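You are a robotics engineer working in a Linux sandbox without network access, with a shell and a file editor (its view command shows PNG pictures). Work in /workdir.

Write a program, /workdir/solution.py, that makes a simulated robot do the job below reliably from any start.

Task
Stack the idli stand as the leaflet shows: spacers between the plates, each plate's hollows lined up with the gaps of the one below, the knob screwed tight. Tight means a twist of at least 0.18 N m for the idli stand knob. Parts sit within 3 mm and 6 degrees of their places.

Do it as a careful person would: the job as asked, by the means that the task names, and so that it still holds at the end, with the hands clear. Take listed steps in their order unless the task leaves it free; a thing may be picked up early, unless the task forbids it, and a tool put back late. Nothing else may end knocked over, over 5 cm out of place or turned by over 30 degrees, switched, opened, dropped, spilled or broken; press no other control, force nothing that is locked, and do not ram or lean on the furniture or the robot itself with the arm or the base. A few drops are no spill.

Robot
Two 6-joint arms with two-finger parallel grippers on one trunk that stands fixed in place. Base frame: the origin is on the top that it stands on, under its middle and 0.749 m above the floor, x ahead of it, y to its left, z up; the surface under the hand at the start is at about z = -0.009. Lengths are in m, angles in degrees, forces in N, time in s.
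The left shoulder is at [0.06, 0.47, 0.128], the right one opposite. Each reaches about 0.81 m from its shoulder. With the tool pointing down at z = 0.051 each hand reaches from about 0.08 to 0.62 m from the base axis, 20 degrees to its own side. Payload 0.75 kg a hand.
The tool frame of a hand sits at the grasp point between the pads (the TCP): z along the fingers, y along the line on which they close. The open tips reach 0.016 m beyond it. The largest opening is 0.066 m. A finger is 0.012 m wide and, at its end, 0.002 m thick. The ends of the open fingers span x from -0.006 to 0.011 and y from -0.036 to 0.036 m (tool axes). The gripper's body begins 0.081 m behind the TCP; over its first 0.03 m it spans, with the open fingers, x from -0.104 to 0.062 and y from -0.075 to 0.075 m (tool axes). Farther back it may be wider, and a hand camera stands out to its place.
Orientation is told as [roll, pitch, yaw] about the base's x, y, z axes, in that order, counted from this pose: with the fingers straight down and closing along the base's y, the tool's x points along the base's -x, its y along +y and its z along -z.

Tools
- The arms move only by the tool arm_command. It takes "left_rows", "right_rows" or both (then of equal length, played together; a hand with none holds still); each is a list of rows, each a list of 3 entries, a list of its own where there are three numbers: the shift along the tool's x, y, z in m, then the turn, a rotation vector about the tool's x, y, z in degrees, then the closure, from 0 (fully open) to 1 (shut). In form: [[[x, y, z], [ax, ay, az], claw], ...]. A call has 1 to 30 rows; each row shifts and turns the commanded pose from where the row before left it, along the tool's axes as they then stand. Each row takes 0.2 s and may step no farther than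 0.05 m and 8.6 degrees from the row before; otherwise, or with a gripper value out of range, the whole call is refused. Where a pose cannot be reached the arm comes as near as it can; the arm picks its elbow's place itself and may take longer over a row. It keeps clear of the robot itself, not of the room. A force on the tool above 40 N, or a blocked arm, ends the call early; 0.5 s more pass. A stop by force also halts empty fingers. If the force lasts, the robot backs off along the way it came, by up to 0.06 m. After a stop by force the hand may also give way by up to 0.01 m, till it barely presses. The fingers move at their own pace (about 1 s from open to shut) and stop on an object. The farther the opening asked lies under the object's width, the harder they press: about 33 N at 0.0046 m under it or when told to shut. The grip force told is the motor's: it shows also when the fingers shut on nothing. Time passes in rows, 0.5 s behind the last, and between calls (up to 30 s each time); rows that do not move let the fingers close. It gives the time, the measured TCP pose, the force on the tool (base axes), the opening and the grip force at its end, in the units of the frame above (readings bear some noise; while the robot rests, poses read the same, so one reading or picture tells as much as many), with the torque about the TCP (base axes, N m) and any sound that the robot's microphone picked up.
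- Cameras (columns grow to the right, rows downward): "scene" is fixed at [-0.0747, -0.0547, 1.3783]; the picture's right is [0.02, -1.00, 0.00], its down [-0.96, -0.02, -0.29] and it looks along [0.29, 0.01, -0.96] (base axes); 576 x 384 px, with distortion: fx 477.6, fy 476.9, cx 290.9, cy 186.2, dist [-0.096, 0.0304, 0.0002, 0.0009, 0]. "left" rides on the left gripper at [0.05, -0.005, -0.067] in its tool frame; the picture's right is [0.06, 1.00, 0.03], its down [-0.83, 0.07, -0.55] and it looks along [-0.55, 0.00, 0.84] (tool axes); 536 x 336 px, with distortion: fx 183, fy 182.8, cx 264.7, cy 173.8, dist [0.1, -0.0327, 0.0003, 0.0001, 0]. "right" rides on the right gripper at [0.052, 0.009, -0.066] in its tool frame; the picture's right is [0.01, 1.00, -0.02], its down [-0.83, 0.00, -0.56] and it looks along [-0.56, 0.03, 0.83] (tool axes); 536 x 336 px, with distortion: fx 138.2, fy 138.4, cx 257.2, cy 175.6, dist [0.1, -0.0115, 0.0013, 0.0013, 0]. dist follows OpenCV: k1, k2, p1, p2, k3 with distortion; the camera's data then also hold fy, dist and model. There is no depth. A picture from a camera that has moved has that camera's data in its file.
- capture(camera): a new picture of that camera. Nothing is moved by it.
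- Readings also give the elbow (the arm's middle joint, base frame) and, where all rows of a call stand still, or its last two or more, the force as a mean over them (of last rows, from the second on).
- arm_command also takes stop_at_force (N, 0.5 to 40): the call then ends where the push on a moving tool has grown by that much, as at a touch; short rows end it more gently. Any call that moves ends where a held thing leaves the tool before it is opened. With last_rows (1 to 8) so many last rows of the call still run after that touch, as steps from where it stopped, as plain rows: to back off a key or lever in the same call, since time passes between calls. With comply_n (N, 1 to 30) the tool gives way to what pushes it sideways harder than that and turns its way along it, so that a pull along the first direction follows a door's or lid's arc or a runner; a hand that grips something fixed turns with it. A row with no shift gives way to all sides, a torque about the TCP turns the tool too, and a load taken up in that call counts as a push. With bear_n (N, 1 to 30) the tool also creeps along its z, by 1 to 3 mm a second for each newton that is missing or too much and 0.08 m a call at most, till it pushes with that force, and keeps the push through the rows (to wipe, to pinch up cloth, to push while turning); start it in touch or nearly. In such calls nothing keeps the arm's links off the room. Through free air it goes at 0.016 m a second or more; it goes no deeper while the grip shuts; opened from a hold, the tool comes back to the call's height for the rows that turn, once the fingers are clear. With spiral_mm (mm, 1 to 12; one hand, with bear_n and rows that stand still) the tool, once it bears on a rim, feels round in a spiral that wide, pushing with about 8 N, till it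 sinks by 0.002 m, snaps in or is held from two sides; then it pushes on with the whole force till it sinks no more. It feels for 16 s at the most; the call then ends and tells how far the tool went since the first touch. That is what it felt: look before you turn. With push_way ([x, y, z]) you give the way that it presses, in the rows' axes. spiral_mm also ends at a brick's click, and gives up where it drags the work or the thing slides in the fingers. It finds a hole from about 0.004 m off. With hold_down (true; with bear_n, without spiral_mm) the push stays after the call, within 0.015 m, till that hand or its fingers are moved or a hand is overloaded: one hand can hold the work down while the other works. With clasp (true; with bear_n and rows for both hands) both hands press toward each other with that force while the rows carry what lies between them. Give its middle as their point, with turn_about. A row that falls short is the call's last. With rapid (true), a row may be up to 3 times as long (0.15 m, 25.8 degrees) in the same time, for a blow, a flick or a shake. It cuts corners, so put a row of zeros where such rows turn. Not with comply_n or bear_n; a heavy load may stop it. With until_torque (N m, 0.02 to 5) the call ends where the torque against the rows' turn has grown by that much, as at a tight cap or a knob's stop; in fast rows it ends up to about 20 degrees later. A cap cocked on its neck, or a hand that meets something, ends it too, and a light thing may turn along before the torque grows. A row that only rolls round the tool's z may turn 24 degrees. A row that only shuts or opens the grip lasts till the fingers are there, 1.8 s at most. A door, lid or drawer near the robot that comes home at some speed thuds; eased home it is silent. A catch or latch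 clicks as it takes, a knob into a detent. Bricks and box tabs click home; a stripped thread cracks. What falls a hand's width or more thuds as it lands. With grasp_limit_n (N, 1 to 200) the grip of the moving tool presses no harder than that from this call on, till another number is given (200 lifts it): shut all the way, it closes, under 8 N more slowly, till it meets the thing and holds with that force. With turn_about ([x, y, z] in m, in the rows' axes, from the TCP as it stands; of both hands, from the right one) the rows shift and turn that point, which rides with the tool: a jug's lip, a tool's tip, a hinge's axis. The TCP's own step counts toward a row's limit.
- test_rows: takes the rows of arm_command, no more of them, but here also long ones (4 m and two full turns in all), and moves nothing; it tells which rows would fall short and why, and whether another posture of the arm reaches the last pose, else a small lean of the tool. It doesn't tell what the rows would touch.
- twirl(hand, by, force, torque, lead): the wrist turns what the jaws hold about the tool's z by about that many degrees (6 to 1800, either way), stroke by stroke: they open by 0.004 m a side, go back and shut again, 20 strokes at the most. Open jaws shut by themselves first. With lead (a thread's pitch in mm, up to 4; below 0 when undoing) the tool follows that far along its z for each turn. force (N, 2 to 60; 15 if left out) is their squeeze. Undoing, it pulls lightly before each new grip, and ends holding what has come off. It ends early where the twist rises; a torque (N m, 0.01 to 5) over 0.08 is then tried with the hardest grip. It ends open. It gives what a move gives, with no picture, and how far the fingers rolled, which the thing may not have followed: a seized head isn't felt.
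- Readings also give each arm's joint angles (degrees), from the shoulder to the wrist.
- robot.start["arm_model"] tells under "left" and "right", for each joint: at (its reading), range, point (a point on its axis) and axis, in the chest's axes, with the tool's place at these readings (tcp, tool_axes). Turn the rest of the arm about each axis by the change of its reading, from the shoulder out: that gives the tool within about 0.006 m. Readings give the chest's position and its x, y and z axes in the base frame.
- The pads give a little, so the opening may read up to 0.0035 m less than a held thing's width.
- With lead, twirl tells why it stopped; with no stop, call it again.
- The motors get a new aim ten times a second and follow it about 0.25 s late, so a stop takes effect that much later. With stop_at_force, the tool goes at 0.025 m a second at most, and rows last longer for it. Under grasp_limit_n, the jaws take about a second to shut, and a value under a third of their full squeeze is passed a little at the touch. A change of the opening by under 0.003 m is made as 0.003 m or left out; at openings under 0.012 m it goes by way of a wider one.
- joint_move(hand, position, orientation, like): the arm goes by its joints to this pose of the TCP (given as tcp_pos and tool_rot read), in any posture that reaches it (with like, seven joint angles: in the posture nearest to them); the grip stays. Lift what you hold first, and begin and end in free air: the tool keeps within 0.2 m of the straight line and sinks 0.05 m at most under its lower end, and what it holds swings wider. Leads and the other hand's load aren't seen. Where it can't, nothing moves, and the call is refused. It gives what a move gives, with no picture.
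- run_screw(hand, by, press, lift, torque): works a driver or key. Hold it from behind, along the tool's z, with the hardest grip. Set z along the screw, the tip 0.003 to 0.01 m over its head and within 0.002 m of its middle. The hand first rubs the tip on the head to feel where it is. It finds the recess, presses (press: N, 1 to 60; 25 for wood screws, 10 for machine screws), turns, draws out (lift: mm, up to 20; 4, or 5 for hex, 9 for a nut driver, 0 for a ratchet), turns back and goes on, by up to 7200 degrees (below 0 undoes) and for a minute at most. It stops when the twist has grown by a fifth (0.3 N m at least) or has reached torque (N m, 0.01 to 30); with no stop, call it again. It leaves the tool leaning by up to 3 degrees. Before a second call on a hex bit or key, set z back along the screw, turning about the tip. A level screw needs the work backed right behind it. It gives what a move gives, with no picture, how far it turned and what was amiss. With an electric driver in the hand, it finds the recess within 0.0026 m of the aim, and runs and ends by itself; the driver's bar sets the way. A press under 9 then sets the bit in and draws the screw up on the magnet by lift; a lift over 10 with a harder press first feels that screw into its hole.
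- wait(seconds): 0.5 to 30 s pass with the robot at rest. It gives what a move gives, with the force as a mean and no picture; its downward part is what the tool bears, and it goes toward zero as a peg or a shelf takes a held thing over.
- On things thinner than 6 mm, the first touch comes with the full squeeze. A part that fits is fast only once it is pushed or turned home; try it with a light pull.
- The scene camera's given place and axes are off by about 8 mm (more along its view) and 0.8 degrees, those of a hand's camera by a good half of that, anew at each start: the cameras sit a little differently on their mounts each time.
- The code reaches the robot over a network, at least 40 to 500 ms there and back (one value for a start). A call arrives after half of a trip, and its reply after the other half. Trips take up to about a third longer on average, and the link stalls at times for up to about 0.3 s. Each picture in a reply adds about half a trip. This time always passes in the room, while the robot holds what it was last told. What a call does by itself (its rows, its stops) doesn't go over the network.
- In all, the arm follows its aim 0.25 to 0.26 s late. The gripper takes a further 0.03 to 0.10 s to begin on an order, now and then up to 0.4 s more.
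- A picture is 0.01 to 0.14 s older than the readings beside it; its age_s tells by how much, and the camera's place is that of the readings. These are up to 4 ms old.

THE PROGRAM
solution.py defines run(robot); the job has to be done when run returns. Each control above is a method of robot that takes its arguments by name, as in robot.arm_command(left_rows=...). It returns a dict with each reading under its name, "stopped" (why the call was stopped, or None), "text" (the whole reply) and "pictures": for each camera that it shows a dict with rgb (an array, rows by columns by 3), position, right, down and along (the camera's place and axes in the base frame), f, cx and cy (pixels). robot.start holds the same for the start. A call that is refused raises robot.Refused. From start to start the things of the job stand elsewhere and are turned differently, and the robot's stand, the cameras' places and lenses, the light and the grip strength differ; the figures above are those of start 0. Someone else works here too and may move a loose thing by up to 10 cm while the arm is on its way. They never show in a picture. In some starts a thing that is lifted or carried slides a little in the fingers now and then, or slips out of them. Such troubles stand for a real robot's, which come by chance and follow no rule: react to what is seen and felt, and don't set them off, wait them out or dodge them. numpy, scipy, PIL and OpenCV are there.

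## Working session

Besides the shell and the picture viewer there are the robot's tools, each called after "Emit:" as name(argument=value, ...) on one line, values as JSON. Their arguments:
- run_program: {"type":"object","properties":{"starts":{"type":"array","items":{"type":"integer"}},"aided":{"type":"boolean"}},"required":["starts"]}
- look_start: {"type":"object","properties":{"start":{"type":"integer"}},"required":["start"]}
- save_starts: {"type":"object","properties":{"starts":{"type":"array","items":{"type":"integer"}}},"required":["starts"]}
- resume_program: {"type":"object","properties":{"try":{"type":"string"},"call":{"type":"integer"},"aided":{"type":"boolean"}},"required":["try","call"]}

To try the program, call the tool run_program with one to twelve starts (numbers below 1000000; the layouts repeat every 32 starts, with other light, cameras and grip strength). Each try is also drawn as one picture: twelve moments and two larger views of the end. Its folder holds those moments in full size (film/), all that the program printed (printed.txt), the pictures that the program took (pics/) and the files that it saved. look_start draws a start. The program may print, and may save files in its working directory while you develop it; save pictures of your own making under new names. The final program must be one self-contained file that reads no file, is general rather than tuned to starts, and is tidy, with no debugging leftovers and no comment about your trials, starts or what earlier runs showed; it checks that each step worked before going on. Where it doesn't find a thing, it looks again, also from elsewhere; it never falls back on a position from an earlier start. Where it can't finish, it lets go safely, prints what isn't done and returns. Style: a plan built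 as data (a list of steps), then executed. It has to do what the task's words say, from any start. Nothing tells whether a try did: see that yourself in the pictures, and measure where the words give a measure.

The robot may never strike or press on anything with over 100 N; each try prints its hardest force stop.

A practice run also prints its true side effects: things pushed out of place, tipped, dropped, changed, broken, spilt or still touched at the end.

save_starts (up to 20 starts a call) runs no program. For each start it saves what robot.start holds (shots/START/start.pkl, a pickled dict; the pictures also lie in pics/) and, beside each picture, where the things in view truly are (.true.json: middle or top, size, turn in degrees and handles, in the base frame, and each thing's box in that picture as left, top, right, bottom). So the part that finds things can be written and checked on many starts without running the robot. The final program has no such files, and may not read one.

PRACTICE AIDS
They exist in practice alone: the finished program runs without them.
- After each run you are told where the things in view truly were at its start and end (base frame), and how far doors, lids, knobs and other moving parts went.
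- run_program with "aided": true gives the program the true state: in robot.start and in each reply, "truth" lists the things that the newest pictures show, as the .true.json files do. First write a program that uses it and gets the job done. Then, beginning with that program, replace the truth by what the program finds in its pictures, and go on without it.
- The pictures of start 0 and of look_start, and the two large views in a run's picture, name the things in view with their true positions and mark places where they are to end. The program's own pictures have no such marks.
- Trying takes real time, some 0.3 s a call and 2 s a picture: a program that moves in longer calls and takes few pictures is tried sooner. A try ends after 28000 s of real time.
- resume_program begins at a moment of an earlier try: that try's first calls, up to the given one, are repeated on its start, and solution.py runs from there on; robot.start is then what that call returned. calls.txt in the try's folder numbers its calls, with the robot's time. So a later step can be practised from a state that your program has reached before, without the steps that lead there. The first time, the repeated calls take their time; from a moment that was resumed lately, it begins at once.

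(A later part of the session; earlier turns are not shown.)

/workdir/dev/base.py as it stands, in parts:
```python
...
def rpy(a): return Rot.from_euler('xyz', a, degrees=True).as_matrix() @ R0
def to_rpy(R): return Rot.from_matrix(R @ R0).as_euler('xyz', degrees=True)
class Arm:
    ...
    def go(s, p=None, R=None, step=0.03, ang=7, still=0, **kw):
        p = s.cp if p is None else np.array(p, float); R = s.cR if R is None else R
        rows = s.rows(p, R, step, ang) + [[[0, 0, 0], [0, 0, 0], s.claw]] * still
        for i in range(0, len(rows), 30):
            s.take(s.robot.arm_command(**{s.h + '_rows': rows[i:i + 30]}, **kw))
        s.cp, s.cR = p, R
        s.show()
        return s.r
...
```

```bash
cd /workdir && ls runs/004_start0 runs/004_start0/pics && cut -c1-220 runs/004_start0/printed.txt | head -52 | sed 's/op 0.06.*q//' | cut -c1-190; head -5 runs/004_start0/calls.txt | cut -c1-200
```

```text
runs/004_start0:
calls.txt
film
film.png
pics
printed.txt
solution.py

runs/004_start0/pics:
000_left.json
000_left.png
000_right.json
000_right.png
000_scene.json
000_scene.png
036_left.json
036_left.png
037_scene.json
037_scene.png
039_left.json
039_left.png
041_left.json
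041_left.png
043_left.json
043_left.png
047_left.json
047_left.png
049_left.json
049_left.png
050_scene.json
050_scene.png
052_right.json
052_right.png
054_right.json
054_right.png
058_right.json
058_right.png
/workdir/runs/004_start0 ['Refused', 'start']
[{'name': 'idli plate', 'centre': [0.288, 0.269, 0.014], 'size': [0.162, 0.162, 0.024], 'yaw': -51.0, 'tilt': 0, 'foot_top_z': [0.002, 0.026]}, {'name': 'steel spacer', 'centre': [0.259, 0.1
l t 0.8 cmd [0.3455 0.067  0.2151] [ 1.1  0.9 -0.4] err [0.1 0.5 0. ] [ 0.2 -0.1 -0. ] F [-2.2, 3.9, -2.5] [-0.1, 0.02, -0.02]  [54.7, 30.8, 0.0, 47.8, -0.1, 103.0, 54.2] None
t: 0.8
left_tcp_pos: [0.3456, 0.0675, 0.2151]
left_tool_rot: [1.3, 0.8, -0.4]
left_wrist_force: [-2.2, 3.9, -2.5]
left_mean force: [-2.24, 3.24, -2.18]
left_ft_torque: [-0.1, 0.02, -0.02]
left_opening: 0.0661
left_gripper_force: 0.1
left_joint angles: [54.7, 30.8, 0.0, 47.8, -0.1, 103.0, 54.2]
left_elbow: [0.1781, 0.3029, 0.3548]
right_tcp_pos: [0.3675, -0.197, 0.2167]
right_tool_rot: [-0.9, 0.9, 0.2]
right_wrist_force: [-1.2, 0.3, 0.7]
right_mean force: [0.09, -0.01, 0.3]
right_ft_torque: [-0.07, -0.01, -0.01]
right_opening: 0.0661
right_gripper_force: 0.1
right_joint angles: [41.6, 11.0, 0.0, 78.0, 0.0, 92.3, 41.3]
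right_elbow: [0.147, -0.3929, 0.4109]
left joints allow a turn about the tool's z of: [230.0, -120.0]
chest position: [0.0002, 0.0001, 0.1279]
chest axes: [[1.0, 0.0, 0.0], [0.0, 1.0, 0.0], [0.0, 0.0, 1.0]]
dict_keys(['stopped', 'text', 't', 'left_tcp_pos', 'left_tool_rot', 'left_wrist_force', 'left_mean force', 'left_ft_torque', 'left_opening', 'left_gripper_force', 'left_joint angles', 'left_
l t 1.7 cmd [0.3455 0.067  0.2151] [ 1.1  0.9 -0.4] err [0.1 0.5 0. ] [ 0.2 -0.1 -0. ] F [-2.7, 4.1, -0.7] [-0.06, -0.01, -0.01]  [54.7, 30.8, 0.0, 47.8, -0.1, 103.0, 54.2] None
l t 2.6 cmd [0.3455 0.067  0.2151] [ 1.1  0.9 -0.4] err [0.1 0.5 0. ] [ 0.2 -0.1 -0. ] F [-1.0, 4.5, -0.9] [-0.07, 0.03, 0.0]  [54.7, 30.8, 0.0, 47.8, -0.1, 103.0, 54.2] None
l t 3.7 cmd [0.3455 0.067  0.2651] [ 1.1  0.9 -0.4] err [ 0.1  0.7 -0.7] [ 0.2 -0.   0.1] F [-5.4, 8.9, -5.6] [0.02, 0.04, 0.0]  [54.6, 38.0, 0.0, 24.9, 0.0, 118.7, 54.3] None
l t 4.6 cmd [0.3465 0.067  0.2651] [ 1.1  0.9 -0.4] err [-0.3  0.   2.3] [-0.1 -0.2  0.1] F [-7.3, 8.7, -5.7] [-0.04, -0.01, 0.05]  [54.6, 38.9, 0.0, 22.7, 0.0, 119.7, 54.3] None
l t 5.5 cmd [0.3475 0.067  0.2651] [ 1.1  0.9 -0.4] err [-1.3  0.   2.3] [-0.1 -0.2  0.1] F [-6.3, 10.2, -5.8] [-0.07, -0.03, 0.06]  [54.6, 38.9, 0.0, 22.6, 0.0, 119.7, 54.3] None
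l t 6.4 cmd [0.3485 0.067  0.2651] [ 1.1  0.9 -0.4] err [-1.7 -0.6  3. ] [-0.1 -0.3  0.1] F [-6.2, 8.0, -4.3] [-0.03, -0.01, 0.04]  [54.6, 39.8, 0.0, 20.8, 0.0, 120.6, 54.3] None
l t 7.3 cmd [0.3495 0.067  0.2651] [ 1.1  0.9 -0.4] err [-2.3 -1.3  2.8] [-0.3 -0.4  0. ] F [-3.3, 3.5, -1.4] [-0.09, 0.0, 0.07]  [54.6, 39.9, 0.0, 20.7, 0.0, 120.4, 54.2] None
l t 8.2 cmd [0.3485 0.067  0.2651] [ 1.1  0.9 -0.4] err [-0.4 -2.4 -1.9] [ 0.1 -0.1 -0. ] F [3.6, -6.2, 3.3] [0.06, 0.01, 0.04]  [54.6, 40.1, 0.0, 21.2, 0.0, 120.1, 54.2] None
l t 9.1 cmd [0.3475 0.067  0.2651] [ 1.1  0.9 -0.4] err [ 0.9 -2.8 -7.1] [0.6 0.3 0.1] F [7.8, -10.8, 5.1] [0.03, 0.06, 0.04]  [54.6, 40.2, 0.0, 22.2, 0.0, 119.7, 54.2] None
l t 10.0 cmd [0.3465 0.067  0.2651] [ 1.1  0.9 -0.4] err [ 1.9 -2.7 -7. ] [0.6 0.2 0.1] F [7.6, -11.2, 4.8] [0.05, 0.04, 0.0]  [54.6, 40.2, 0.0, 22.3, 0.0, 119.6, 54.2] None
l t 11.0 cmd [0.3455 0.067  0.2651] [ 1.1  0.9 -0.4] err [ 2.  -1.7 -6.7] [ 0.5  0.2 -0. ] F [7.9, -11.3, 5.1] [0.06, 0.01, -0.02]  [54.6, 38.9, 0.0, 24.6, 0.0, 118.5, 54.2] None
l t 11.9 cmd [0.3455 0.068  0.2651] [ 1.1  0.9 -0.4] err [ 1.5 -2.2 -7.1] [ 0.5  0.2 -0. ] F [8.7, -11.7, 5.6] [0.04, 0.05, -0.01]  [54.6, 38.3, 0.0, 25.9, 0.0, 117.9, 54.2] None
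l t 12.9 cmd [0.3455 0.069  0.2651] [ 1.1  0.9 -0.4] err [ 1.4 -3.1 -7.3] [ 0.6  0.2 -0. ] F [8.6, -11.1, 6.4] [0.05, 0.07, 0.0]  [54.6, 38.2, 0.0, 26.0, 0.0, 117.8, 54.2] None
l t 13.8 cmd [0.3455 0.07   0.2651] [ 1.1  0.9 -0.4] err [ 0.6 -2.5 -7.1] [ 0.5  0.2 -0. ] F [8.4, -11.6, 6.5] [0.05, 0.01, 0.0]  [54.6, 37.1, 0.0, 27.9, 0.0, 117.0, 54.2] None
l t 14.8 cmd [0.3455 0.071  0.2651] [ 1.1  0.9 -0.4] err [-0.1 -2.4 -7. ] [ 0.6  0.2 -0. ] F [3.9, -4.5, 0.1] [-0.04, 0.01, 0.07]  [54.6, 36.5, 0.0, 29.1, 0.0, 116.5, 54.2] None
l t 15.8 cmd [0.3455 0.07   0.2651] [ 1.1  0.9 -0.4] err [-0.9 -0.4 -3.8] [ 0.5  0.2 -0. ] F [-4.0, 5.1, -5.0] [-0.03, -0.04, 0.04]  [54.6, 36.4, 0.0, 28.6, 0.0, 116.9, 54.2] None
l t 16.6 cmd [0.3455 0.069  0.2651] [ 1.1  0.9 -0.4] err [-0.9  0.6 -3.8] [ 0.5  0.2 -0. ] F [-0.8, 1.0, -1.4] [0.02, 0.02, 0.11]  [54.6, 36.4, 0.0, 28.6, 0.0, 117.0, 54.2] None
l t 17.6 cmd [0.3455 0.068  0.2651] [ 1.1  0.9 -0.4] err [-0.7  1.3  2.6] [-0.1 -0.2  0. ] F [-7.2, 10.1, -6.3] [-0.05, -0.03, 0.1]  [54.6, 37.0, 0.0, 26.1, 0.0, 118.1, 54.2] None
l t 18.5 cmd [0.3455 0.067  0.2651] [ 1.1  0.9 -0.4] err [-0.1  1.5  2.3] [-0.1 -0.2  0. ] F [-6.6, 10.2, -6.5] [-0.07, -0.03, 0.01]  [54.6, 37.6, 0.0, 25.2, 0.0, 118.5, 54.2] None
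l t 19.4 cmd [0.3455 0.067  0.2661] [ 1.1  0.9 -0.4] err [-0.1  1.5  2.2] [-0.1 -0.2  0. ] F [-7.2, 9.4, -6.3] [-0.03, -0.03, 0.01]  [54.6, 38.2, 0.0, 23.8, 0.0, 119.3, 54.2] None
l t 20.3 cmd [0.3455 0.067  0.2671] [ 1.1  0.9 -0.4] err [-0.4  1.5  2.9] [-0.1 -0.2  0. ] F [-6.1, 9.2, -5.4] [-0.06, 0.0, -0.03]  [54.6, 38.5, 0.0, 22.9, 0.0, 119.8, 54.2] None
l t 21.2 cmd [0.3455 0.067  0.2681] [ 1.1  0.9 -0.4] err [0.  0.9 3.1] [-0.1 -0.2  0.1] F [-1.1, 2.3, -0.8] [0.04, 0.03, 0.0]  [54.6, 39.9, 0.0, 20.0, 0.0, 121.4, 54.2] None
l t 22.1 cmd [0.3455 0.067  0.2691] [ 1.1  0.9 -0.4] err [0.4 0.4 2.1] [-0.2 -0.3  0.1] F [0.9, -1.7, 1.4] [0.09, 0.05, 0.0]  [54.6, 39.9, 0.0, 20.0, 0.0, 121.2, 54.2] None
l t 23.0 cmd [0.3455 0.067  0.2681] [ 1.1  0.9 -0.4] err [0.4 0.4 3.1] [-0.2 -0.3  0.1] F [1.1, -0.1, 2.2] [0.07, 0.02, -0.01]  [54.6, 39.9, 0.0, 20.0, 0.0, 121.2, 54.2] None
l t 23.9 cmd [0.3455 0.067  0.2671] [ 1.1  0.9 -0.4] err [ 2.  -1.5 -6.1] [0.6 0.2 0.1] F [7.7, -10.9, 4.5] [0.04, 0.03, -0.02]  [54.6, 40.0, 0.0, 21.9, 0.0, 120.1, 54.2] None
l t 24.8 cmd [0.3455 0.067  0.2661] [ 1.1  0.9 -0.4] err [ 2.3 -2.  -6.9] [0.5 0.2 0.1] F [7.5, -10.6, 4.4] [0.03, 0.01, 0.02]  [54.6, 39.8, 0.0, 22.7, 0.0, 119.5, 54.2] None
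1 0.8 s arm_command
2 1.7 s arm_command
3 2.6 s arm_command
4 3.7 s arm_command
5 4.6 s arm_command
```

View /workdir/runs/004_start0/film.png

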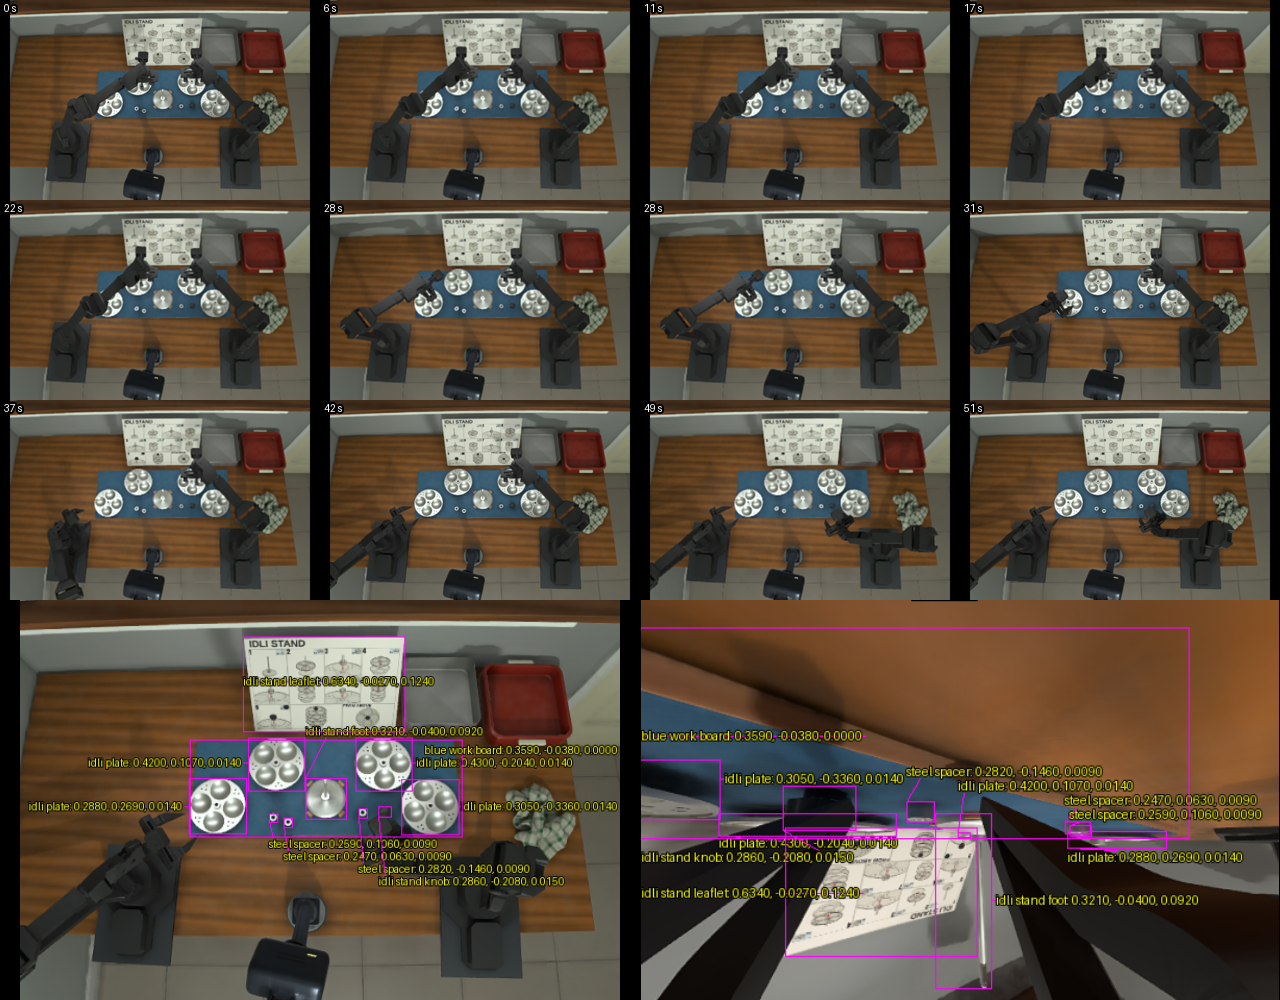

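```bash
cd /workdir && cat > dev/mont.py <<'EOF'
import sys, cv2, numpy as np
def mont(files, cols=3, scale=1.0, out='/workdir/v/m.png', gamma=1.0, crop=None):
    ims = []
    for f in files:
        im = cv2.imread(f) if isinstance(f, str) else f
        if crop: im = im[crop[1]:crop[3], crop[0]:crop[2]]
        im = cv2.resize(im, None, fx=scale, fy=scale, interpolation=cv2.INTER_CUBIC if scale > 1 else cv2.INTER_AREA)
        im = (255 * (im / 255.) ** gamma).astype(np.uint8)
        if isinstance(f, str): cv2.putText(im, f.split('/')[-1][:-4], (3, 12), 0, 0.45, (0, 255, 255), 1)
        ims.append(im)
    H = max(i.shape[0] for i in ims); W = max(i.shape[1] for i in ims)
    rows = (len(ims) + cols - 1) // cols
    M = np.zeros((rows * H, cols * W, 3), np.uint8)
    for k, im in enumerate(ims):
        M[k // cols * H:k // cols * H + im.shape[0], k % cols * W:k % cols * W + im.shape[1]] = im
    cv2.imwrite(out, M)
if __name__ == '__main__':
    import argparse
    ap = argparse.ArgumentParser(); ap.add_argument('files', nargs='+'); ap.add_argument('-c', type=int, default=3); ap.add_argument('-s', type=float, default=1); ap.add_argument('-g', type=float, default=1); ap.add_argument('--crop', type=lambda s: [int(x) for x in s.split(',')]); ap.add_argument('-o', default='/workdir/v/m.png')
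    a = ap.parse_args(); mont(a.files, a.c, a.s, a.o, a.g, a.crop)
EOF
cd runs/004_start0/pics && python3 /workdir/dev/mont.py 036_left.png 039_left.png 052_right.png 054_right.png -c 2 -s 1.5 -g 0.8
```

```text
(no output)
```

View /workdir/v/m.png

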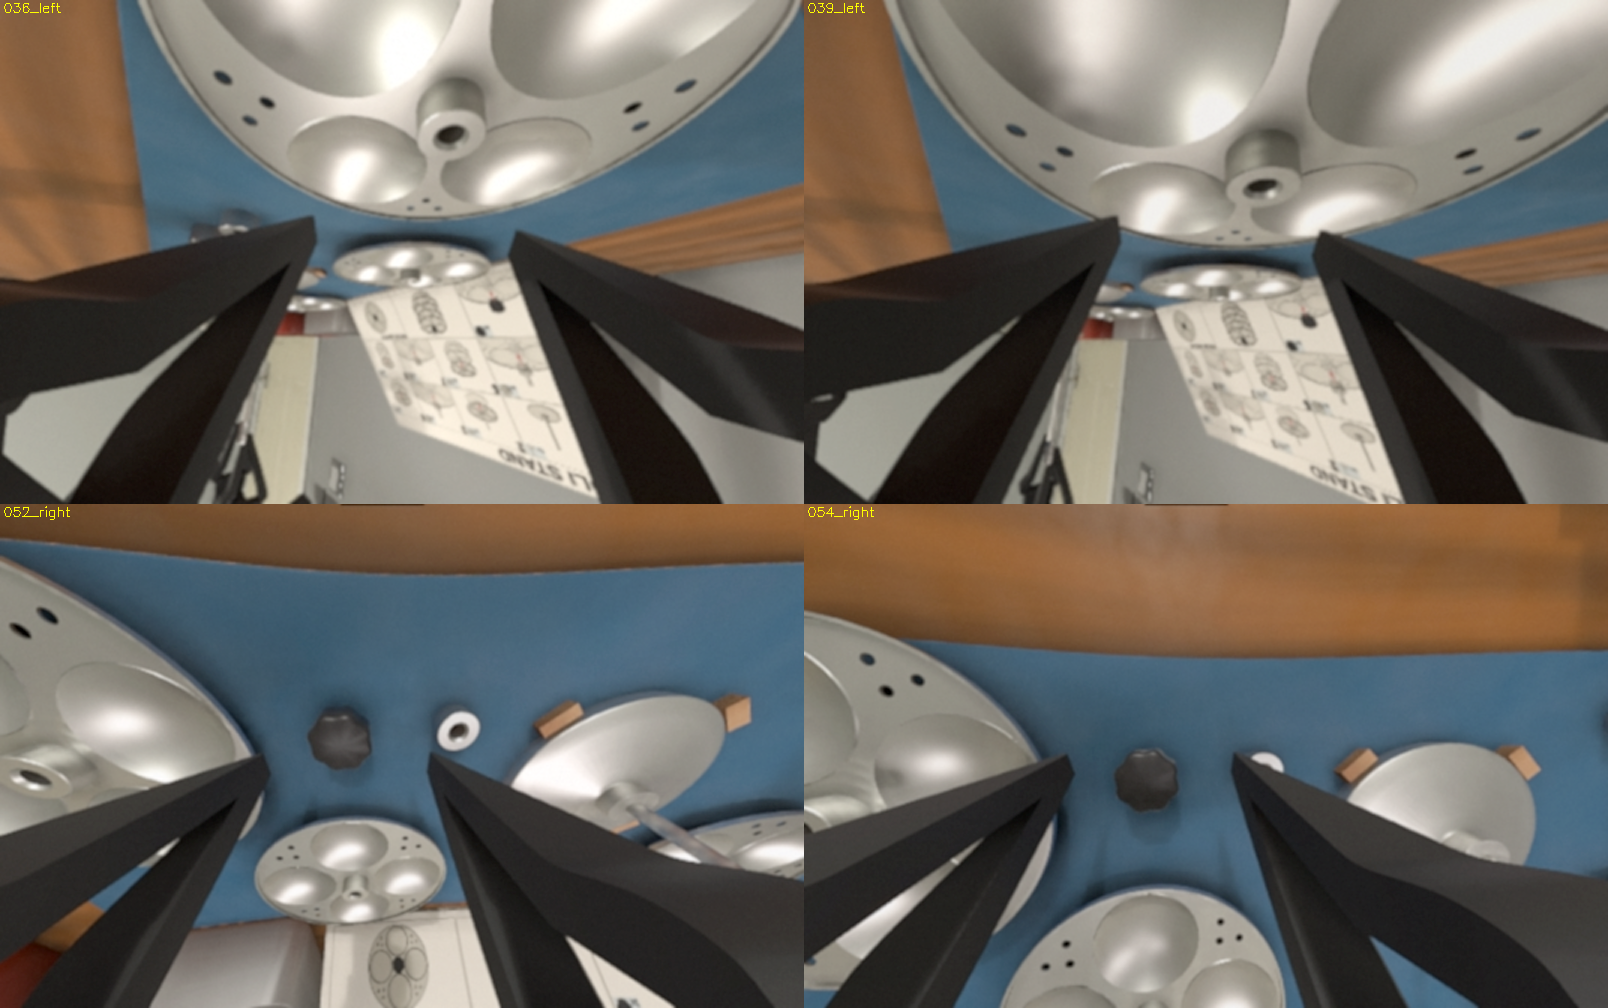

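```bash
cd /workdir && cat > dev/kin.py <<'EOF'
class Chain:
    """Forward and inverse kinematics of one arm from the robot's arm model."""
    USED = [0, 1, 3, 4, 5, 6]

    def __init__(self, model, chest):
        self.at = np.radians(model['at'])[self.USED]
        self.range = np.radians(model['range'])[self.USED]
        self.point = np.array(model['point'])[self.USED] + chest
        axis = np.array(model['axis'])[self.USED]
        self.axis = axis / np.linalg.norm(axis, axis=1)[:, None]
        self.tcp = np.array(model['tcp']) + chest
        u, _, vt = np.linalg.svd(np.array(model['tool_axes']).T)
        self.axes = u @ vt
        self.shoulder = self.point[1]

    def forward(self, q, jac=False):
        R, t = np.eye(3), np.zeros(3)
        ax, pt = [], []
        for a, p, d in zip(self.axis, self.point, q - self.at):
            ax.append(R @ a); pt.append(R @ p + t)
            Q = cv2.Rodrigues(a * d)[0]
            t = t + R @ (p - Q @ p)
            R = R @ Q
        p = R @ self.tcp + t
        if not jac:
            return p, R @ self.axes
        ax, pt = np.array(ax), np.array(pt)
        return p, R @ self.axes, np.vstack([np.cross(ax, p - pt).T, ax.T])

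    def inverse(self, p, R, q):
        q = np.array(q, float)
        for _ in range(60):
            p1, R1, J = self.forward(q, True)
            e = np.r_[p - p1, 0.2 * cv2.Rodrigues(R @ R1.T)[0].ravel()]
            if np.abs(e).max() < 2e-5:
                return q
            J[3:] *= 0.2
            d = J.T @ np.linalg.solve(J @ J.T + 1e-5 * np.eye(6), e)
            q += d * min(1, 0.3 / np.abs(d).max())
            q[2] = max(q[2], self.range[2, 0])
        return None
EOF
cat > /tmp/t.py <<'EOF'
exec(open('/workdir/dev/base.py').read()); exec(open('/workdir/dev/kin.py').read())
d=pickle.load(open('/workdir/shots/0/start.pkl','rb'))
C=Chain(d['arm_model']['right'],np.array(d['chest position']))
for q,p in (([49.1, 6.8, 115.3, -0.1, 57.5, 49.3],[0.2894,-0.2053,0.06]),([78.4, 2.3, 145.4, -92.1, 32.3, 130.5],[0.2301,-0.1723,0.0317])):
    a,R=C.forward(np.radians(q)); print(a-p,to_rpy(R))
q0=np.radians([0,0,100,0,70,0])
for z,rs in ((0.03,(0.18,0.22,0.3,0.45,0.6,0.65)),(0.23,(0.35,0.45,0.52,0.58,0.62))):
  for lean in (0,-25,-35,30):
    for r in rs:
        o=f'z{z} lean{lean} r{r}: '
        for yaw in ((0,) if lean==0 else (0,45,90) if lean<0 else (0,90,150)):
            q=C.inverse(C.shoulder*[1,1,0]+[r,0,z],rpy([0,lean,yaw]),q0-np.radians([0,0,0,0,0,yaw]))
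            o+=f' y{yaw}:'+(str(np.degrees(q).round().astype(int).tolist()).replace(' ','') if q is not None else 'None')
        print(o)
EOF
python3 /tmp/t.py
```

```text
[ 0.0004 -0.0001 -0.0004] [ 0.2517 -0.3681 -0.2026]
[ 0.0001 -0.0003 -0.0006] [ -0.6926 -45.2947  30.6209]
z0.03 lean0 r0.18:  y0:[0,-19,151,0,48,0]
z0.03 lean0 r0.22:  y0:[0,-11,144,0,47,0]
z0.03 lean0 r0.3:  y0:[0,2,128,0,49,0]
z0.03 lean0 r0.45:  y0:[0,26,92,0,62,0]
z0.03 lean0 r0.6:  y0:None
z0.03 lean0 r0.65:  y0:None
z0.03 lean-25 r0.18:  y0:[0,-38,167,0,26,0] y45:[-26,-26,161,36,42,-98] y90:[-25,-12,150,27,56,-133]
z0.03 lean-25 r0.22:  y0:[0,-26,161,0,20,0] y45:[-20,-17,155,38,38,-95] y90:[-21,-5,143,29,56,-130]
z0.03 lean-25 r0.3:  y0:[0,-9,146,0,17,0] y45:[-14,-3,140,38,36,-89] y90:[-16,7,127,29,57,-124]
z0.03 lean-25 r0.45:  y0:[0,15,115,0,25,0] y45:[-9,19,108,31,42,-75] y90:[-11,29,91,27,67,-113]
z0.03 lean-25 r0.6:  y0:[0,39,72,0,43,0] y45:[-6,46,61,22,59,-60] y90:None
z0.03 lean-25 r0.65:  y0:[0,51,50,0,54,0] y45:[-6,62,28,20,74,-54] y90:None
z0.03 lean-35 r0.18:  y0:[0,-44,174,0,15,0] y45:[-39,-22,164,51,48,-123] y90:[-32,-5,148,33,62,-145]
z0.03 lean-35 r0.22:  y0:[0,-29,168,0,6,0] y45:[-30,-15,158,56,42,-120] y90:[-28,0,141,35,62,-141]
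z0.03 lean-35 r0.3:  y0:[0,-10,153,0,2,0] y45:[-20,-2,144,59,38,-113] y90:[-21,11,126,37,63,-134]
z0.03 lean-35 r0.45:  y0:[0,13,123,0,10,0] y45:[-12,19,113,50,39,-95] y90:[-14,32,90,36,72,-120]
z0.03 lean-35 r0.6:  y0:[0,35,83,0,26,0] y45:[-9,43,69,36,51,-73] y90:None
z0.03 lean-35 r0.65:  y0:[0,45,65,0,35,0] y45:[-8,55,46,32,60,-65] y90:None
z0.03 lean30 r0.18:  y0:[0,3,134,0,73,0] y90:[29,-9,149,-31,59,-41] y150:[28,-32,167,-45,37,-87]
z0.03 lean30 r0.22:  y0:[0,9,126,0,75,0] y90:[24,-3,142,-32,59,-44] y150:[21,-22,160,-49,31,-88]
z0.03 lean30 r0.3:  y0:[0,21,107,0,82,0] y90:[18,9,126,-33,60,-51] y150:[13,-6,146,-51,26,-93]
z0.03 lean30 r0.45:  y0:[0,48,59,0,104,0] y90:[13,30,90,-31,70,-64] y150:[8,16,115,-38,30,-112]
z0.03 lean30 r0.6:  y0:None y90:None y150:[6,40,73,-24,45,-130]
z0.03 lean30 r0.65:  y0:None y90:None y150:[5,52,51,-21,54,-136]
z0.23 lean0 r0.35:  y0:[0,-2,92,0,90,0]
z0.23 lean0 r0.45:  y0:[0,19,64,0,97,0]
z0.23 lean0 r0.52:  y0:[0,42,25,0,113,0]
z0.23 lean0 r0.58:  y0:None
z0.23 lean0 r0.62:  y0:None
z0.23 lean-25 r0.35:  y0:[0,-18,112,0,61,0] y45:[-12,-12,106,22,73,-61] y90:[-14,0,93,24,93,-104]
z0.23 lean-25 r0.45:  y0:[0,1,92,0,62,0] y45:[-9,7,85,21,74,-57] y90:[-11,20,66,25,98,-98]
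z0.23 lean-25 r0.52:  y0:[0,15,73,0,67,0] y45:[-7,21,64,20,80,-53] y90:[-9,41,30,26,111,-90]
z0.23 lean-25 r0.58:  y0:[0,30,50,0,75,0] y45:[-7,40,33,19,91,-48] y90:None
z0.23 lean-25 r0.62:  y0:[0,51,12,0,93,0] y45:None y90:None
z0.23 lean-35 r0.35:  y0:[0,-23,119,0,49,0] y45:[-17,-14,112,33,68,-71] y90:[-18,2,94,33,95,-108]
z0.23 lean-35 r0.45:  y0:[0,-4,101,0,48,0] y45:[-12,4,92,32,67,-65] y90:[-14,21,67,34,99,-101]
z0.23 lean-35 r0.52:  y0:[0,9,85,0,51,0] y45:[-10,17,73,30,71,-61] y90:[-12,42,33,36,110,-91]
z0.23 lean-35 r0.58:  y0:[0,22,67,0,57,0] y45:[-9,32,50,28,77,-55] y90:None
z0.23 lean-35 r0.62:  y0:[0,32,50,0,63,0] y45:None y90:None
z0.23 lean30 r0.35:  y0:[0,18,70,0,122,0] y90:[16,1,94,-29,94,-74] y150:[11,-17,113,-22,62,-133]
z0.23 lean30 r0.45:  y0:None y90:[13,21,67,-30,99,-81] y150:[8,2,93,-20,63,-137]
z0.23 lean30 r0.52:  y0:None y90:[11,41,31,-32,110,-90] y150:[7,15,75,-19,67,-140]
z0.23 lean30 r0.58:  y0:None y90:None y150:[6,29,52,-18,74,-143]
z0.23 lean30 r0.62:  y0:None y90:None y150:[5,45,24,-17,86,-147]
```

```bash
cd /workdir && cat > dev/e2.py <<'EOF'
def run(robot):
    T = robot.start['truth']
    foot = [t for t in T if t['name'] == 'idli stand foot'][0]
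    fx, fy = foot['centre'][:2]; z0, z1 = foot['foot_top_z']
    L, Rr = Arm(robot, 'left'), Arm(robot, 'right')
    L.go([0.30, 0.12, 0.25], rpy([0, -20, -60]))
    L.go([fx - 0.03, fy + 0.07, 0.26], rpy([0, -53, -66]))
    Rr.go([fx, fy - 0.05, 0.235], rpy([0, 0, 24]))
    robot.capture(camera='left')
    Rr.claw = 0.68; Rr.go(still=6)
    robot.capture(camera='left'); robot.capture(camera='right')
    Rr.go([fx, fy - 0.05, 0.235], rpy([0, 0, -66])); robot.capture(camera='left')
    Rr.go([fx, fy - 0.01, 0.245], rpy([0, 0, -66])); robot.capture(camera='left')
    Rr.go([fx, fy - 0.01, 0.245], rpy([0, 0, 24])); robot.capture(camera='left')
    Rr.go([fx, fy - 0.2, 0.245], rpy([0, 0, 24]))
    L.go([fx - 0.02, fy + 0.045, z1 - 0.005], rpy([0, -53, -66])); robot.capture(camera='left')
    L.go([fx + 0.008, fy - 0.018, z1 - 0.005], rpy([0, -53, -66])); robot.capture(camera='left')
    L.go([fx - 0.02, fy + 0.045, z1 - 0.005], rpy([0, -53, -66]))
    L.go([fx - 0.02, fy + 0.045, z0 + 0.09], rpy([0, -45, -66])); robot.capture(camera='left')
    L.go([fx - 0.015, fy + 0.035, z0 + 0.045], rpy([0, -45, -66])); robot.capture(camera='left')
    L.go([fx - 0.02, fy + 0.1, z0 + 0.2], rpy([0, -30, -30]))
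    L.go([0.5, 0.03, z0 + 0.2], rpy([0, -25, -10])); robot.capture(camera='left')
    Rr.claw = 0; Rr.go([0.5, -0.18, z0 + 0.12], rpy([0, -15, -5])); robot.capture(camera='right')
EOF
cat dev/base.py dev/e2.py > solution.py
```

```text
(no output)
```

Emit:
run_program(starts=[1], aided=true)

```text
start 1: the program ran to its end; ended at 44 s after 28 calls; force stops 0; side effects: none; picture: runs/005_start1/film.png
truly, at the start (base frame, m): idli plate middle [0.336, 0.245, 0.021], turned 178.0 degrees; steel spacer middle [0.291, 0.127, 0.015], turned -176.0 degrees; idli plate middle [0.422, -0.203, 0.021], turned -165.0 degrees; steel spacer middle [0.275, 0.051, 0.015], turned -143.0 degrees; idli plate middle [0.444, 0.08, 0.021], turned 179.0 degrees; steel spacer middle [0.235, -0.162, 0.015], turned 42.0 degrees; idli plate middle [0.274, -0.36, 0.021], turned -98.0 degrees; idli stand knob middle [0.229, -0.233, 0.021], turned 117.0 degrees; idli stand foot middle [0.328, -0.054, 0.098], turned -95.0 degrees; blue work board middle [0.366, -0.057, 0.006], turned -95.0 degrees; idli stand leaflet middle [0.64, -0.081, 0.128], turned -95.0 degrees; steel liner middle [0.615, -0.425, 0.028], turned -95.0 degrees
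truly, at the end (base frame, m): idli plate middle [0.336, 0.245, 0.021], turned 178.0 degrees; steel spacer middle [0.291, 0.127, 0.015], turned -176.0 degrees; idli plate middle [0.422, -0.203, 0.021], turned -165.0 degrees; steel spacer middle [0.275, 0.051, 0.015], turned -143.0 degrees; idli plate middle [0.444, 0.08, 0.021], turned 179.0 degrees; steel spacer middle [0.235, -0.162, 0.015], turned 42.0 degrees; idli plate middle [0.274, -0.36, 0.021], turned -98.0 degrees; idli stand knob middle [0.229, -0.233, 0.021], turned 117.0 degrees; idli stand leaflet middle [0.64, -0.081, 0.128], turned -95.0 degrees; blue work board middle [0.366, -0.057, 0.006], turned -95.0 degrees; idli stand foot middle [0.328, -0.054, 0.098], turned -95.0 degrees; steel liner middle [0.615, -0.425, 0.028], turned -95.0 degrees
8 -0.104  0.235] [ 0.  0. 24.] err [ 1.  -2.5 -0.8] [-0.7  0.  -0.2] F [-5.6, -8.2, -4.7] [0.04, 0.0, -0.13] op 0.0215 0.0 q [53.6, 19.7, 0.0, 61.9, -0.3, 99.0, 29.8] None
r t 15.0 cmd [ 0.328 -0.104  0.235] [  0.   0. -66.] err [ 2.1 -1.5 -0.3] [-0.5 -0.1  0.1] F [-0.9, -2.9, -1.0] [-0.06, -0.01, 0.08] op 0.0215 0.1 q [53.6, 19.9, 0.0, 61.6, -0.3, 98.8, 119.4] None
r t 17.2 cmd [ 0.328 -0.064  0.245] [  0.   0. -66.] err [ 2.8 -3.  -1.6] [-0.3 -0.   0.1] F [-6.4, -11.0, -5.0] [0.06, -0.05, 0.06] op 0.0215 0.1 q [56.2, 29.0, 0.0, 45.2, -0.2, 105.9, 122.0] None
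r t 21.4 cmd [ 0.328 -0.064  0.245] [ 0.  0. 24.] err [ 2.8 -1.2  0. ] [-0.5 -0.2 -0.7] F [-5.3, -7.9, -3.9] [0.04, -0.04, -0.07] op 0.0215 0.1 q [56.4, 29.8, 0.0, 43.5, -0.4, 107.0, 33.0] None
r t 24.3 cmd [ 0.328 -0.254  0.245] [ 0.  0. 24.] err [ 1.5  1.7 -1.3] [-0.4  0.1 -0.2] F [4.2, 5.1, 2.8] [-0.07, 0.04, -0.1] op 0.0215 0.0 q [39.1, -2.3, 0.0, 89.8, -0.2, 92.8, 15.3] None
l t 25.9 cmd [ 0.308 -0.009  0.184] [  0. -53. -66.] err [1.4 2.6 6. ] [-0.5 -0.5  0.2] F [0.7, -0.2, 2.3] [0.05, 0.04, 0.0] op 0.066 0.1 q [61.0, 7.5, 0.0, 103.9, 13.9, 15.6, -16.5] None
l t 28.1 cmd [ 0.336 -0.072  0.184] [  0. -53. -66.] err [ 0.7  5.6 -0.2] [ 0.2 -0.3  0.2] F [-3.0, 6.9, -0.8] [-0.06, -0.04, -0.03] op 0.066 0.0 q [61.7, 19.7, 0.0, 87.0, 8.9, 20.7, -11.2] None
l t 30.4 cmd [ 0.308 -0.009  0.184] [  0. -53. -66.] err [-2.8 -1.4 -5.8] [ 0.6  0.1 -0.2] F [4.7, -6.7, -0.9] [0.05, 0.03, -0.01] op 0.066 0.0 q [61.7, 8.8, 0.0, 103.8, 13.2, 15.6, -15.7] None
l t 31.9 cmd [ 0.308 -0.009  0.098] [  0. -45. -66.] err [-1.2 -0.5  6.9] [-0.5 -0.7 -0.3] F [0.3, -0.3, 2.3] [0.1, 0.05, -0.03] op 0.066 0.0 q [61.6, 16.0, 0.0, 105.2, 12.9, 13.5, -16.1] None
l t 33.9 cmd [ 0.313 -0.019  0.053] [  0. -45. -66.] err [-2.   0.2  6.1] [-0.3 -0.6 -0.4] F [-0.4, -0.5, 1.4] [0.03, 0.05, -0.03] op 0.066 0.1 q [61.7, 22.5, 0.0, 105.2, 24.2, 7.6, -27.6] None
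l t 36.8 cmd [0.308 0.046 0.208] [ -0. -30. -30.] err [  0.8   2.9 -10.1] [ 1.2  0.3 -0.1] F [0.6, -0.2, -2.0] [-0.02, 0.04, -0.06] op 0.066 0.1 q [66.5, 10.1, 0.0, 87.7, -20.2, 60.1, 42.8] None
l t 39.3 cmd [0.5   0.03  0.208] [  0. -25. -10.] err [-11.    1.6  -2.4] [ 0.2  0.4 -1.1] F [-4.3, 4.4, -0.8] [-0.05, -0.02, 0.06] op 0.066 0.2 q [50.6, 51.0, 0.0, 16.1, -15.4, 93.4, 35.9] None
r t 42.8 cmd [ 0.5   -0.18   0.128] [ -0. -15.  -5.] err [-5.5  1.8 -1.7] [-0.2  0.7  0.8] F [-7.9, -5.3, -2.4] [-0.04, 0.12, 0.05] op 0.0657 0.0 q [37.6, 27.3, 0.0, 71.8, -10.2, 70.7, 44.2] None
```

```bash
cd /workdir/runs/005_start1/pics && ls *.png | tr '\n' ' '; python3 /workdir/dev/mont.py $(ls *.png | grep -v ^000) -c 3 -s 1 -g 0.6
```

```text
000_left.png 000_right.png 000_scene.png 005_left.png 007_left.png 008_right.png 011_left.png 013_left.png 016_left.png 019_left.png 022_left.png 025_left.png 028_left.png 032_left.png 034_right.png 
```

View /workdir/v/m.png

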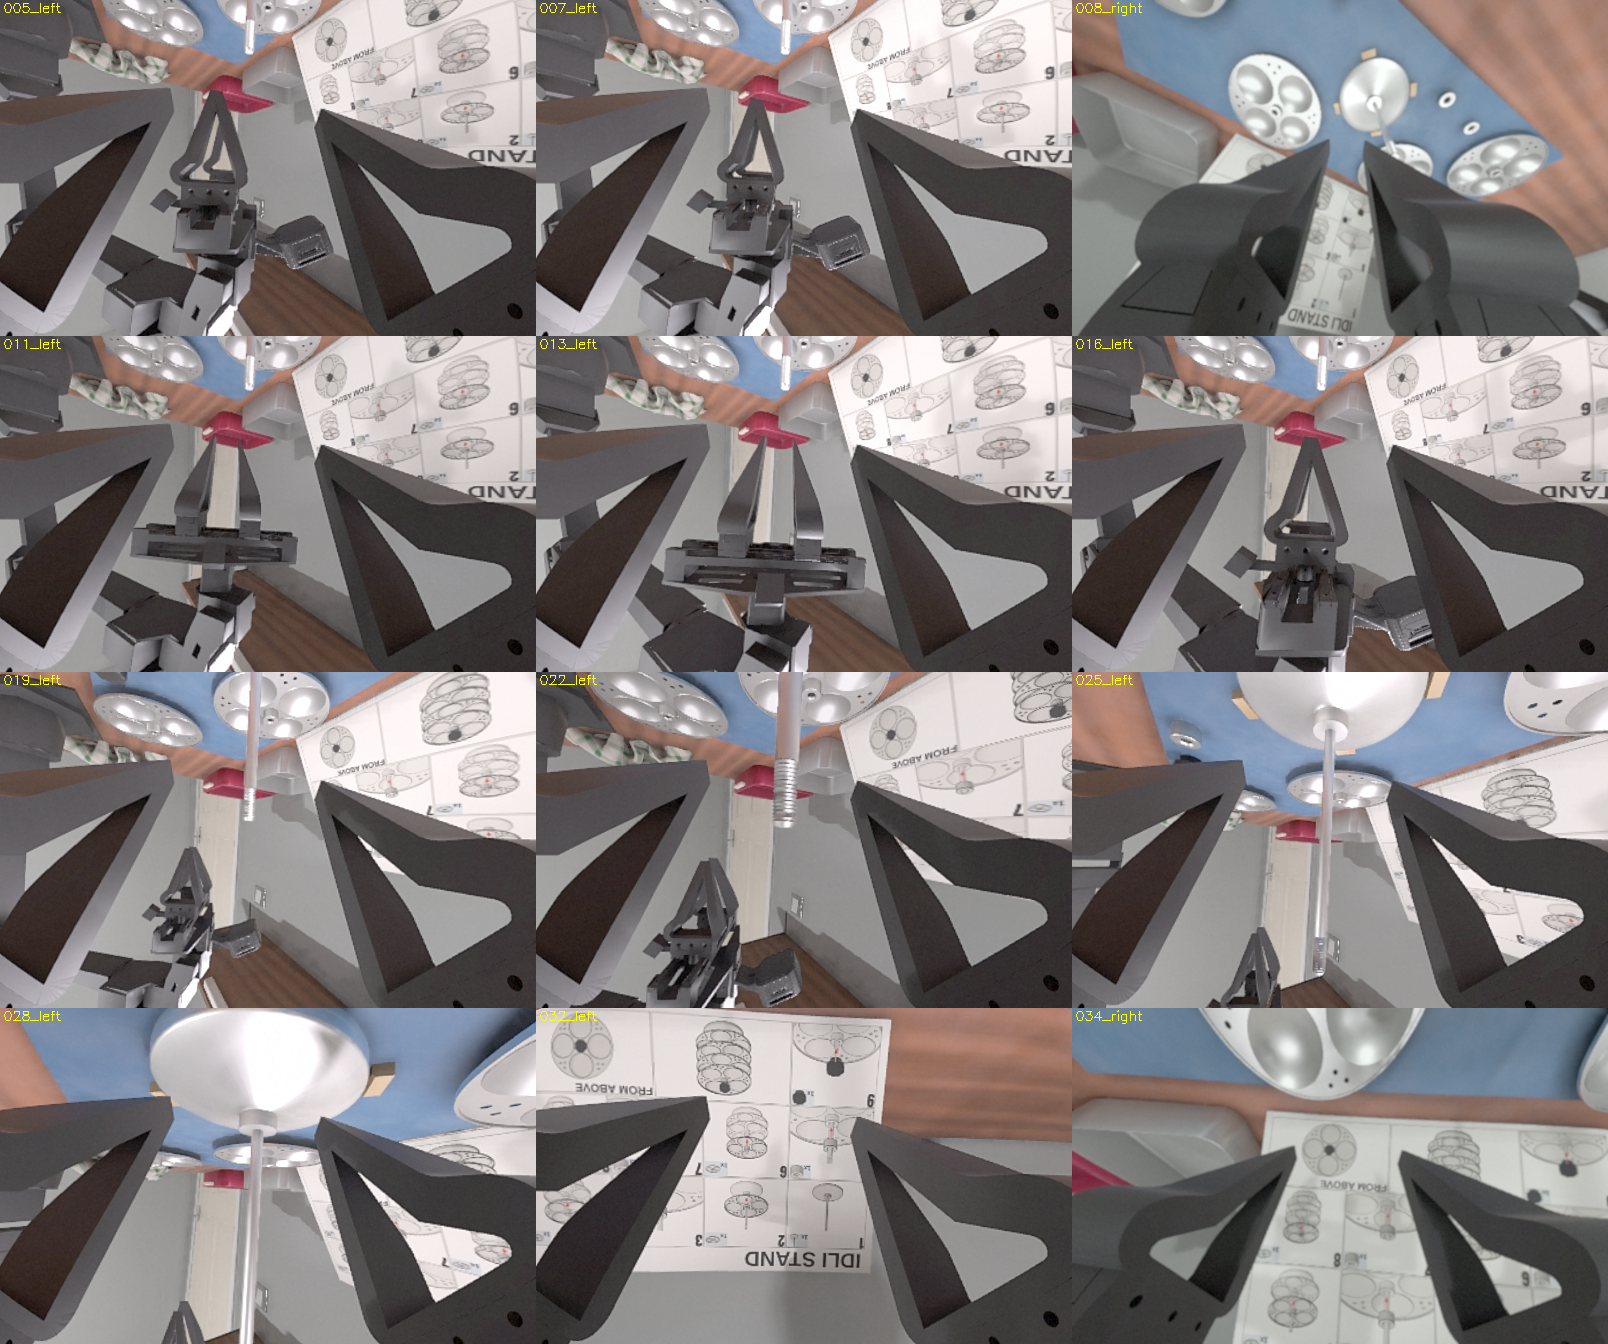

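```bash
cd /workdir/runs/005_start1/pics && python3 -c "
import cv2, numpy as np
def z(f,b,s,g=0.55):
    im=cv2.imread(f)[b[1]:b[3],b[0]:b[2]]
    im=cv2.resize(im,None,fx=s,fy=s,interpolation=cv2.INTER_CUBIC)[::-1,::-1]
    return (255*(im/255.)**g).astype(np.uint8)
a=z('007_left.png',(150,85,335,285),4)
b=z('022_left.png',(225,70,275,170),8,1)
c=z('032_left.png',(0,0,170,200),4,1.2)
cv2.imwrite('/workdir/v/m.png',np.hstack([a,b,c[:,100:]]))
"; cat 007_left.json; echo; cat 008_right.json; head -5 ../printed.txt
```

```text
{"position": [0.2701, 0.0946, 0.2631], "right": [0.8656, 0.4915, -0.0959], "down": [0.0544, 0.0981, 0.9937], "along": [0.4978, -0.8654, 0.0582], "f": 197.2, "cx": 262.3, "cy": 167.1, "fy": 197.2, "dist": [0.1, -0.0408, 0.0007, 0.0022, 0], "model": "radial", "age_s": 0.023}
{"position": [0.2805, -0.1299, 0.3052], "right": [-0.404, 0.9093, -0.099], "down": [0.7073, 0.3791, 0.5966], "along": [0.5801, 0.171, -0.7964], "f": 151.0, "cx": 265.2, "cy": 166.2, "fy": 151.3, "dist": [0.0544, -0.013, -0.0001, 0.0012, 0], "model": "radial", "age_s": 0.044}l t 2.5 cmd [0.3  0.12 0.25] [  0. -20. -60.] err [-0.7 -2.  -2.7] [0.2 0.  0.2] F [4.0, -6.3, 2.9] [0.1, -0.01, 0.06] op 0.066 0.0 q [55.1, -0.2, 0.0, 88.9, 1.5, 71.7, -5.0] None
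l t 4.4 cmd [0.298 0.016 0.26 ] [  0. -53. -66.] err [0.2 3.4 4.4] [-0.2 -0.2  0.4] F [0.4, 0.2, 3.4] [0.09, 0.03, 0.03] op 0.066 0.1 q [60.6, -1.2, 0.0, 99.8, 8.3, 28.4, -10.5] None
r t 6.4 cmd [ 0.328 -0.104  0.235] [ 0.  0. 24.] err [ 0.8 -3.3 -1.7] [-0.7  0.  -0.4] F [-6.1, -7.8, -4.3] [0.06, -0.01, -0.08] op 0.066 0.0 q [53.6, 19.5, 0.0, 62.4, -0.4, 98.6, 29.9] None
r t 9.9 cmd [ 0.328 -0.104  0.235] [ 0.  0. 24.] err [ 1.  -2.5 -0.8] [-0.7  0.  -0.2] F [-5.6, -8.2, -4.7] [0.04, 0.0, -0.13] op 0.0215 0.0 q [53.6, 19.7, 0.0, 61.9, -0.3, 99.0, 29.8] None
r t 15.0 cmd [ 0.328 -0.104  0.235] [  0.   0. -66.] err [ 2.1 -1.5 -0.3] [-0.5 -0.1  0.1] F [-0.9, -2.9, -1.0] [-0.06, -0.01, 0.08] op 0.0215 0.1 q [53.6, 19.9, 0.0, 61.6, -0.3, 98.8, 119.4] None
```

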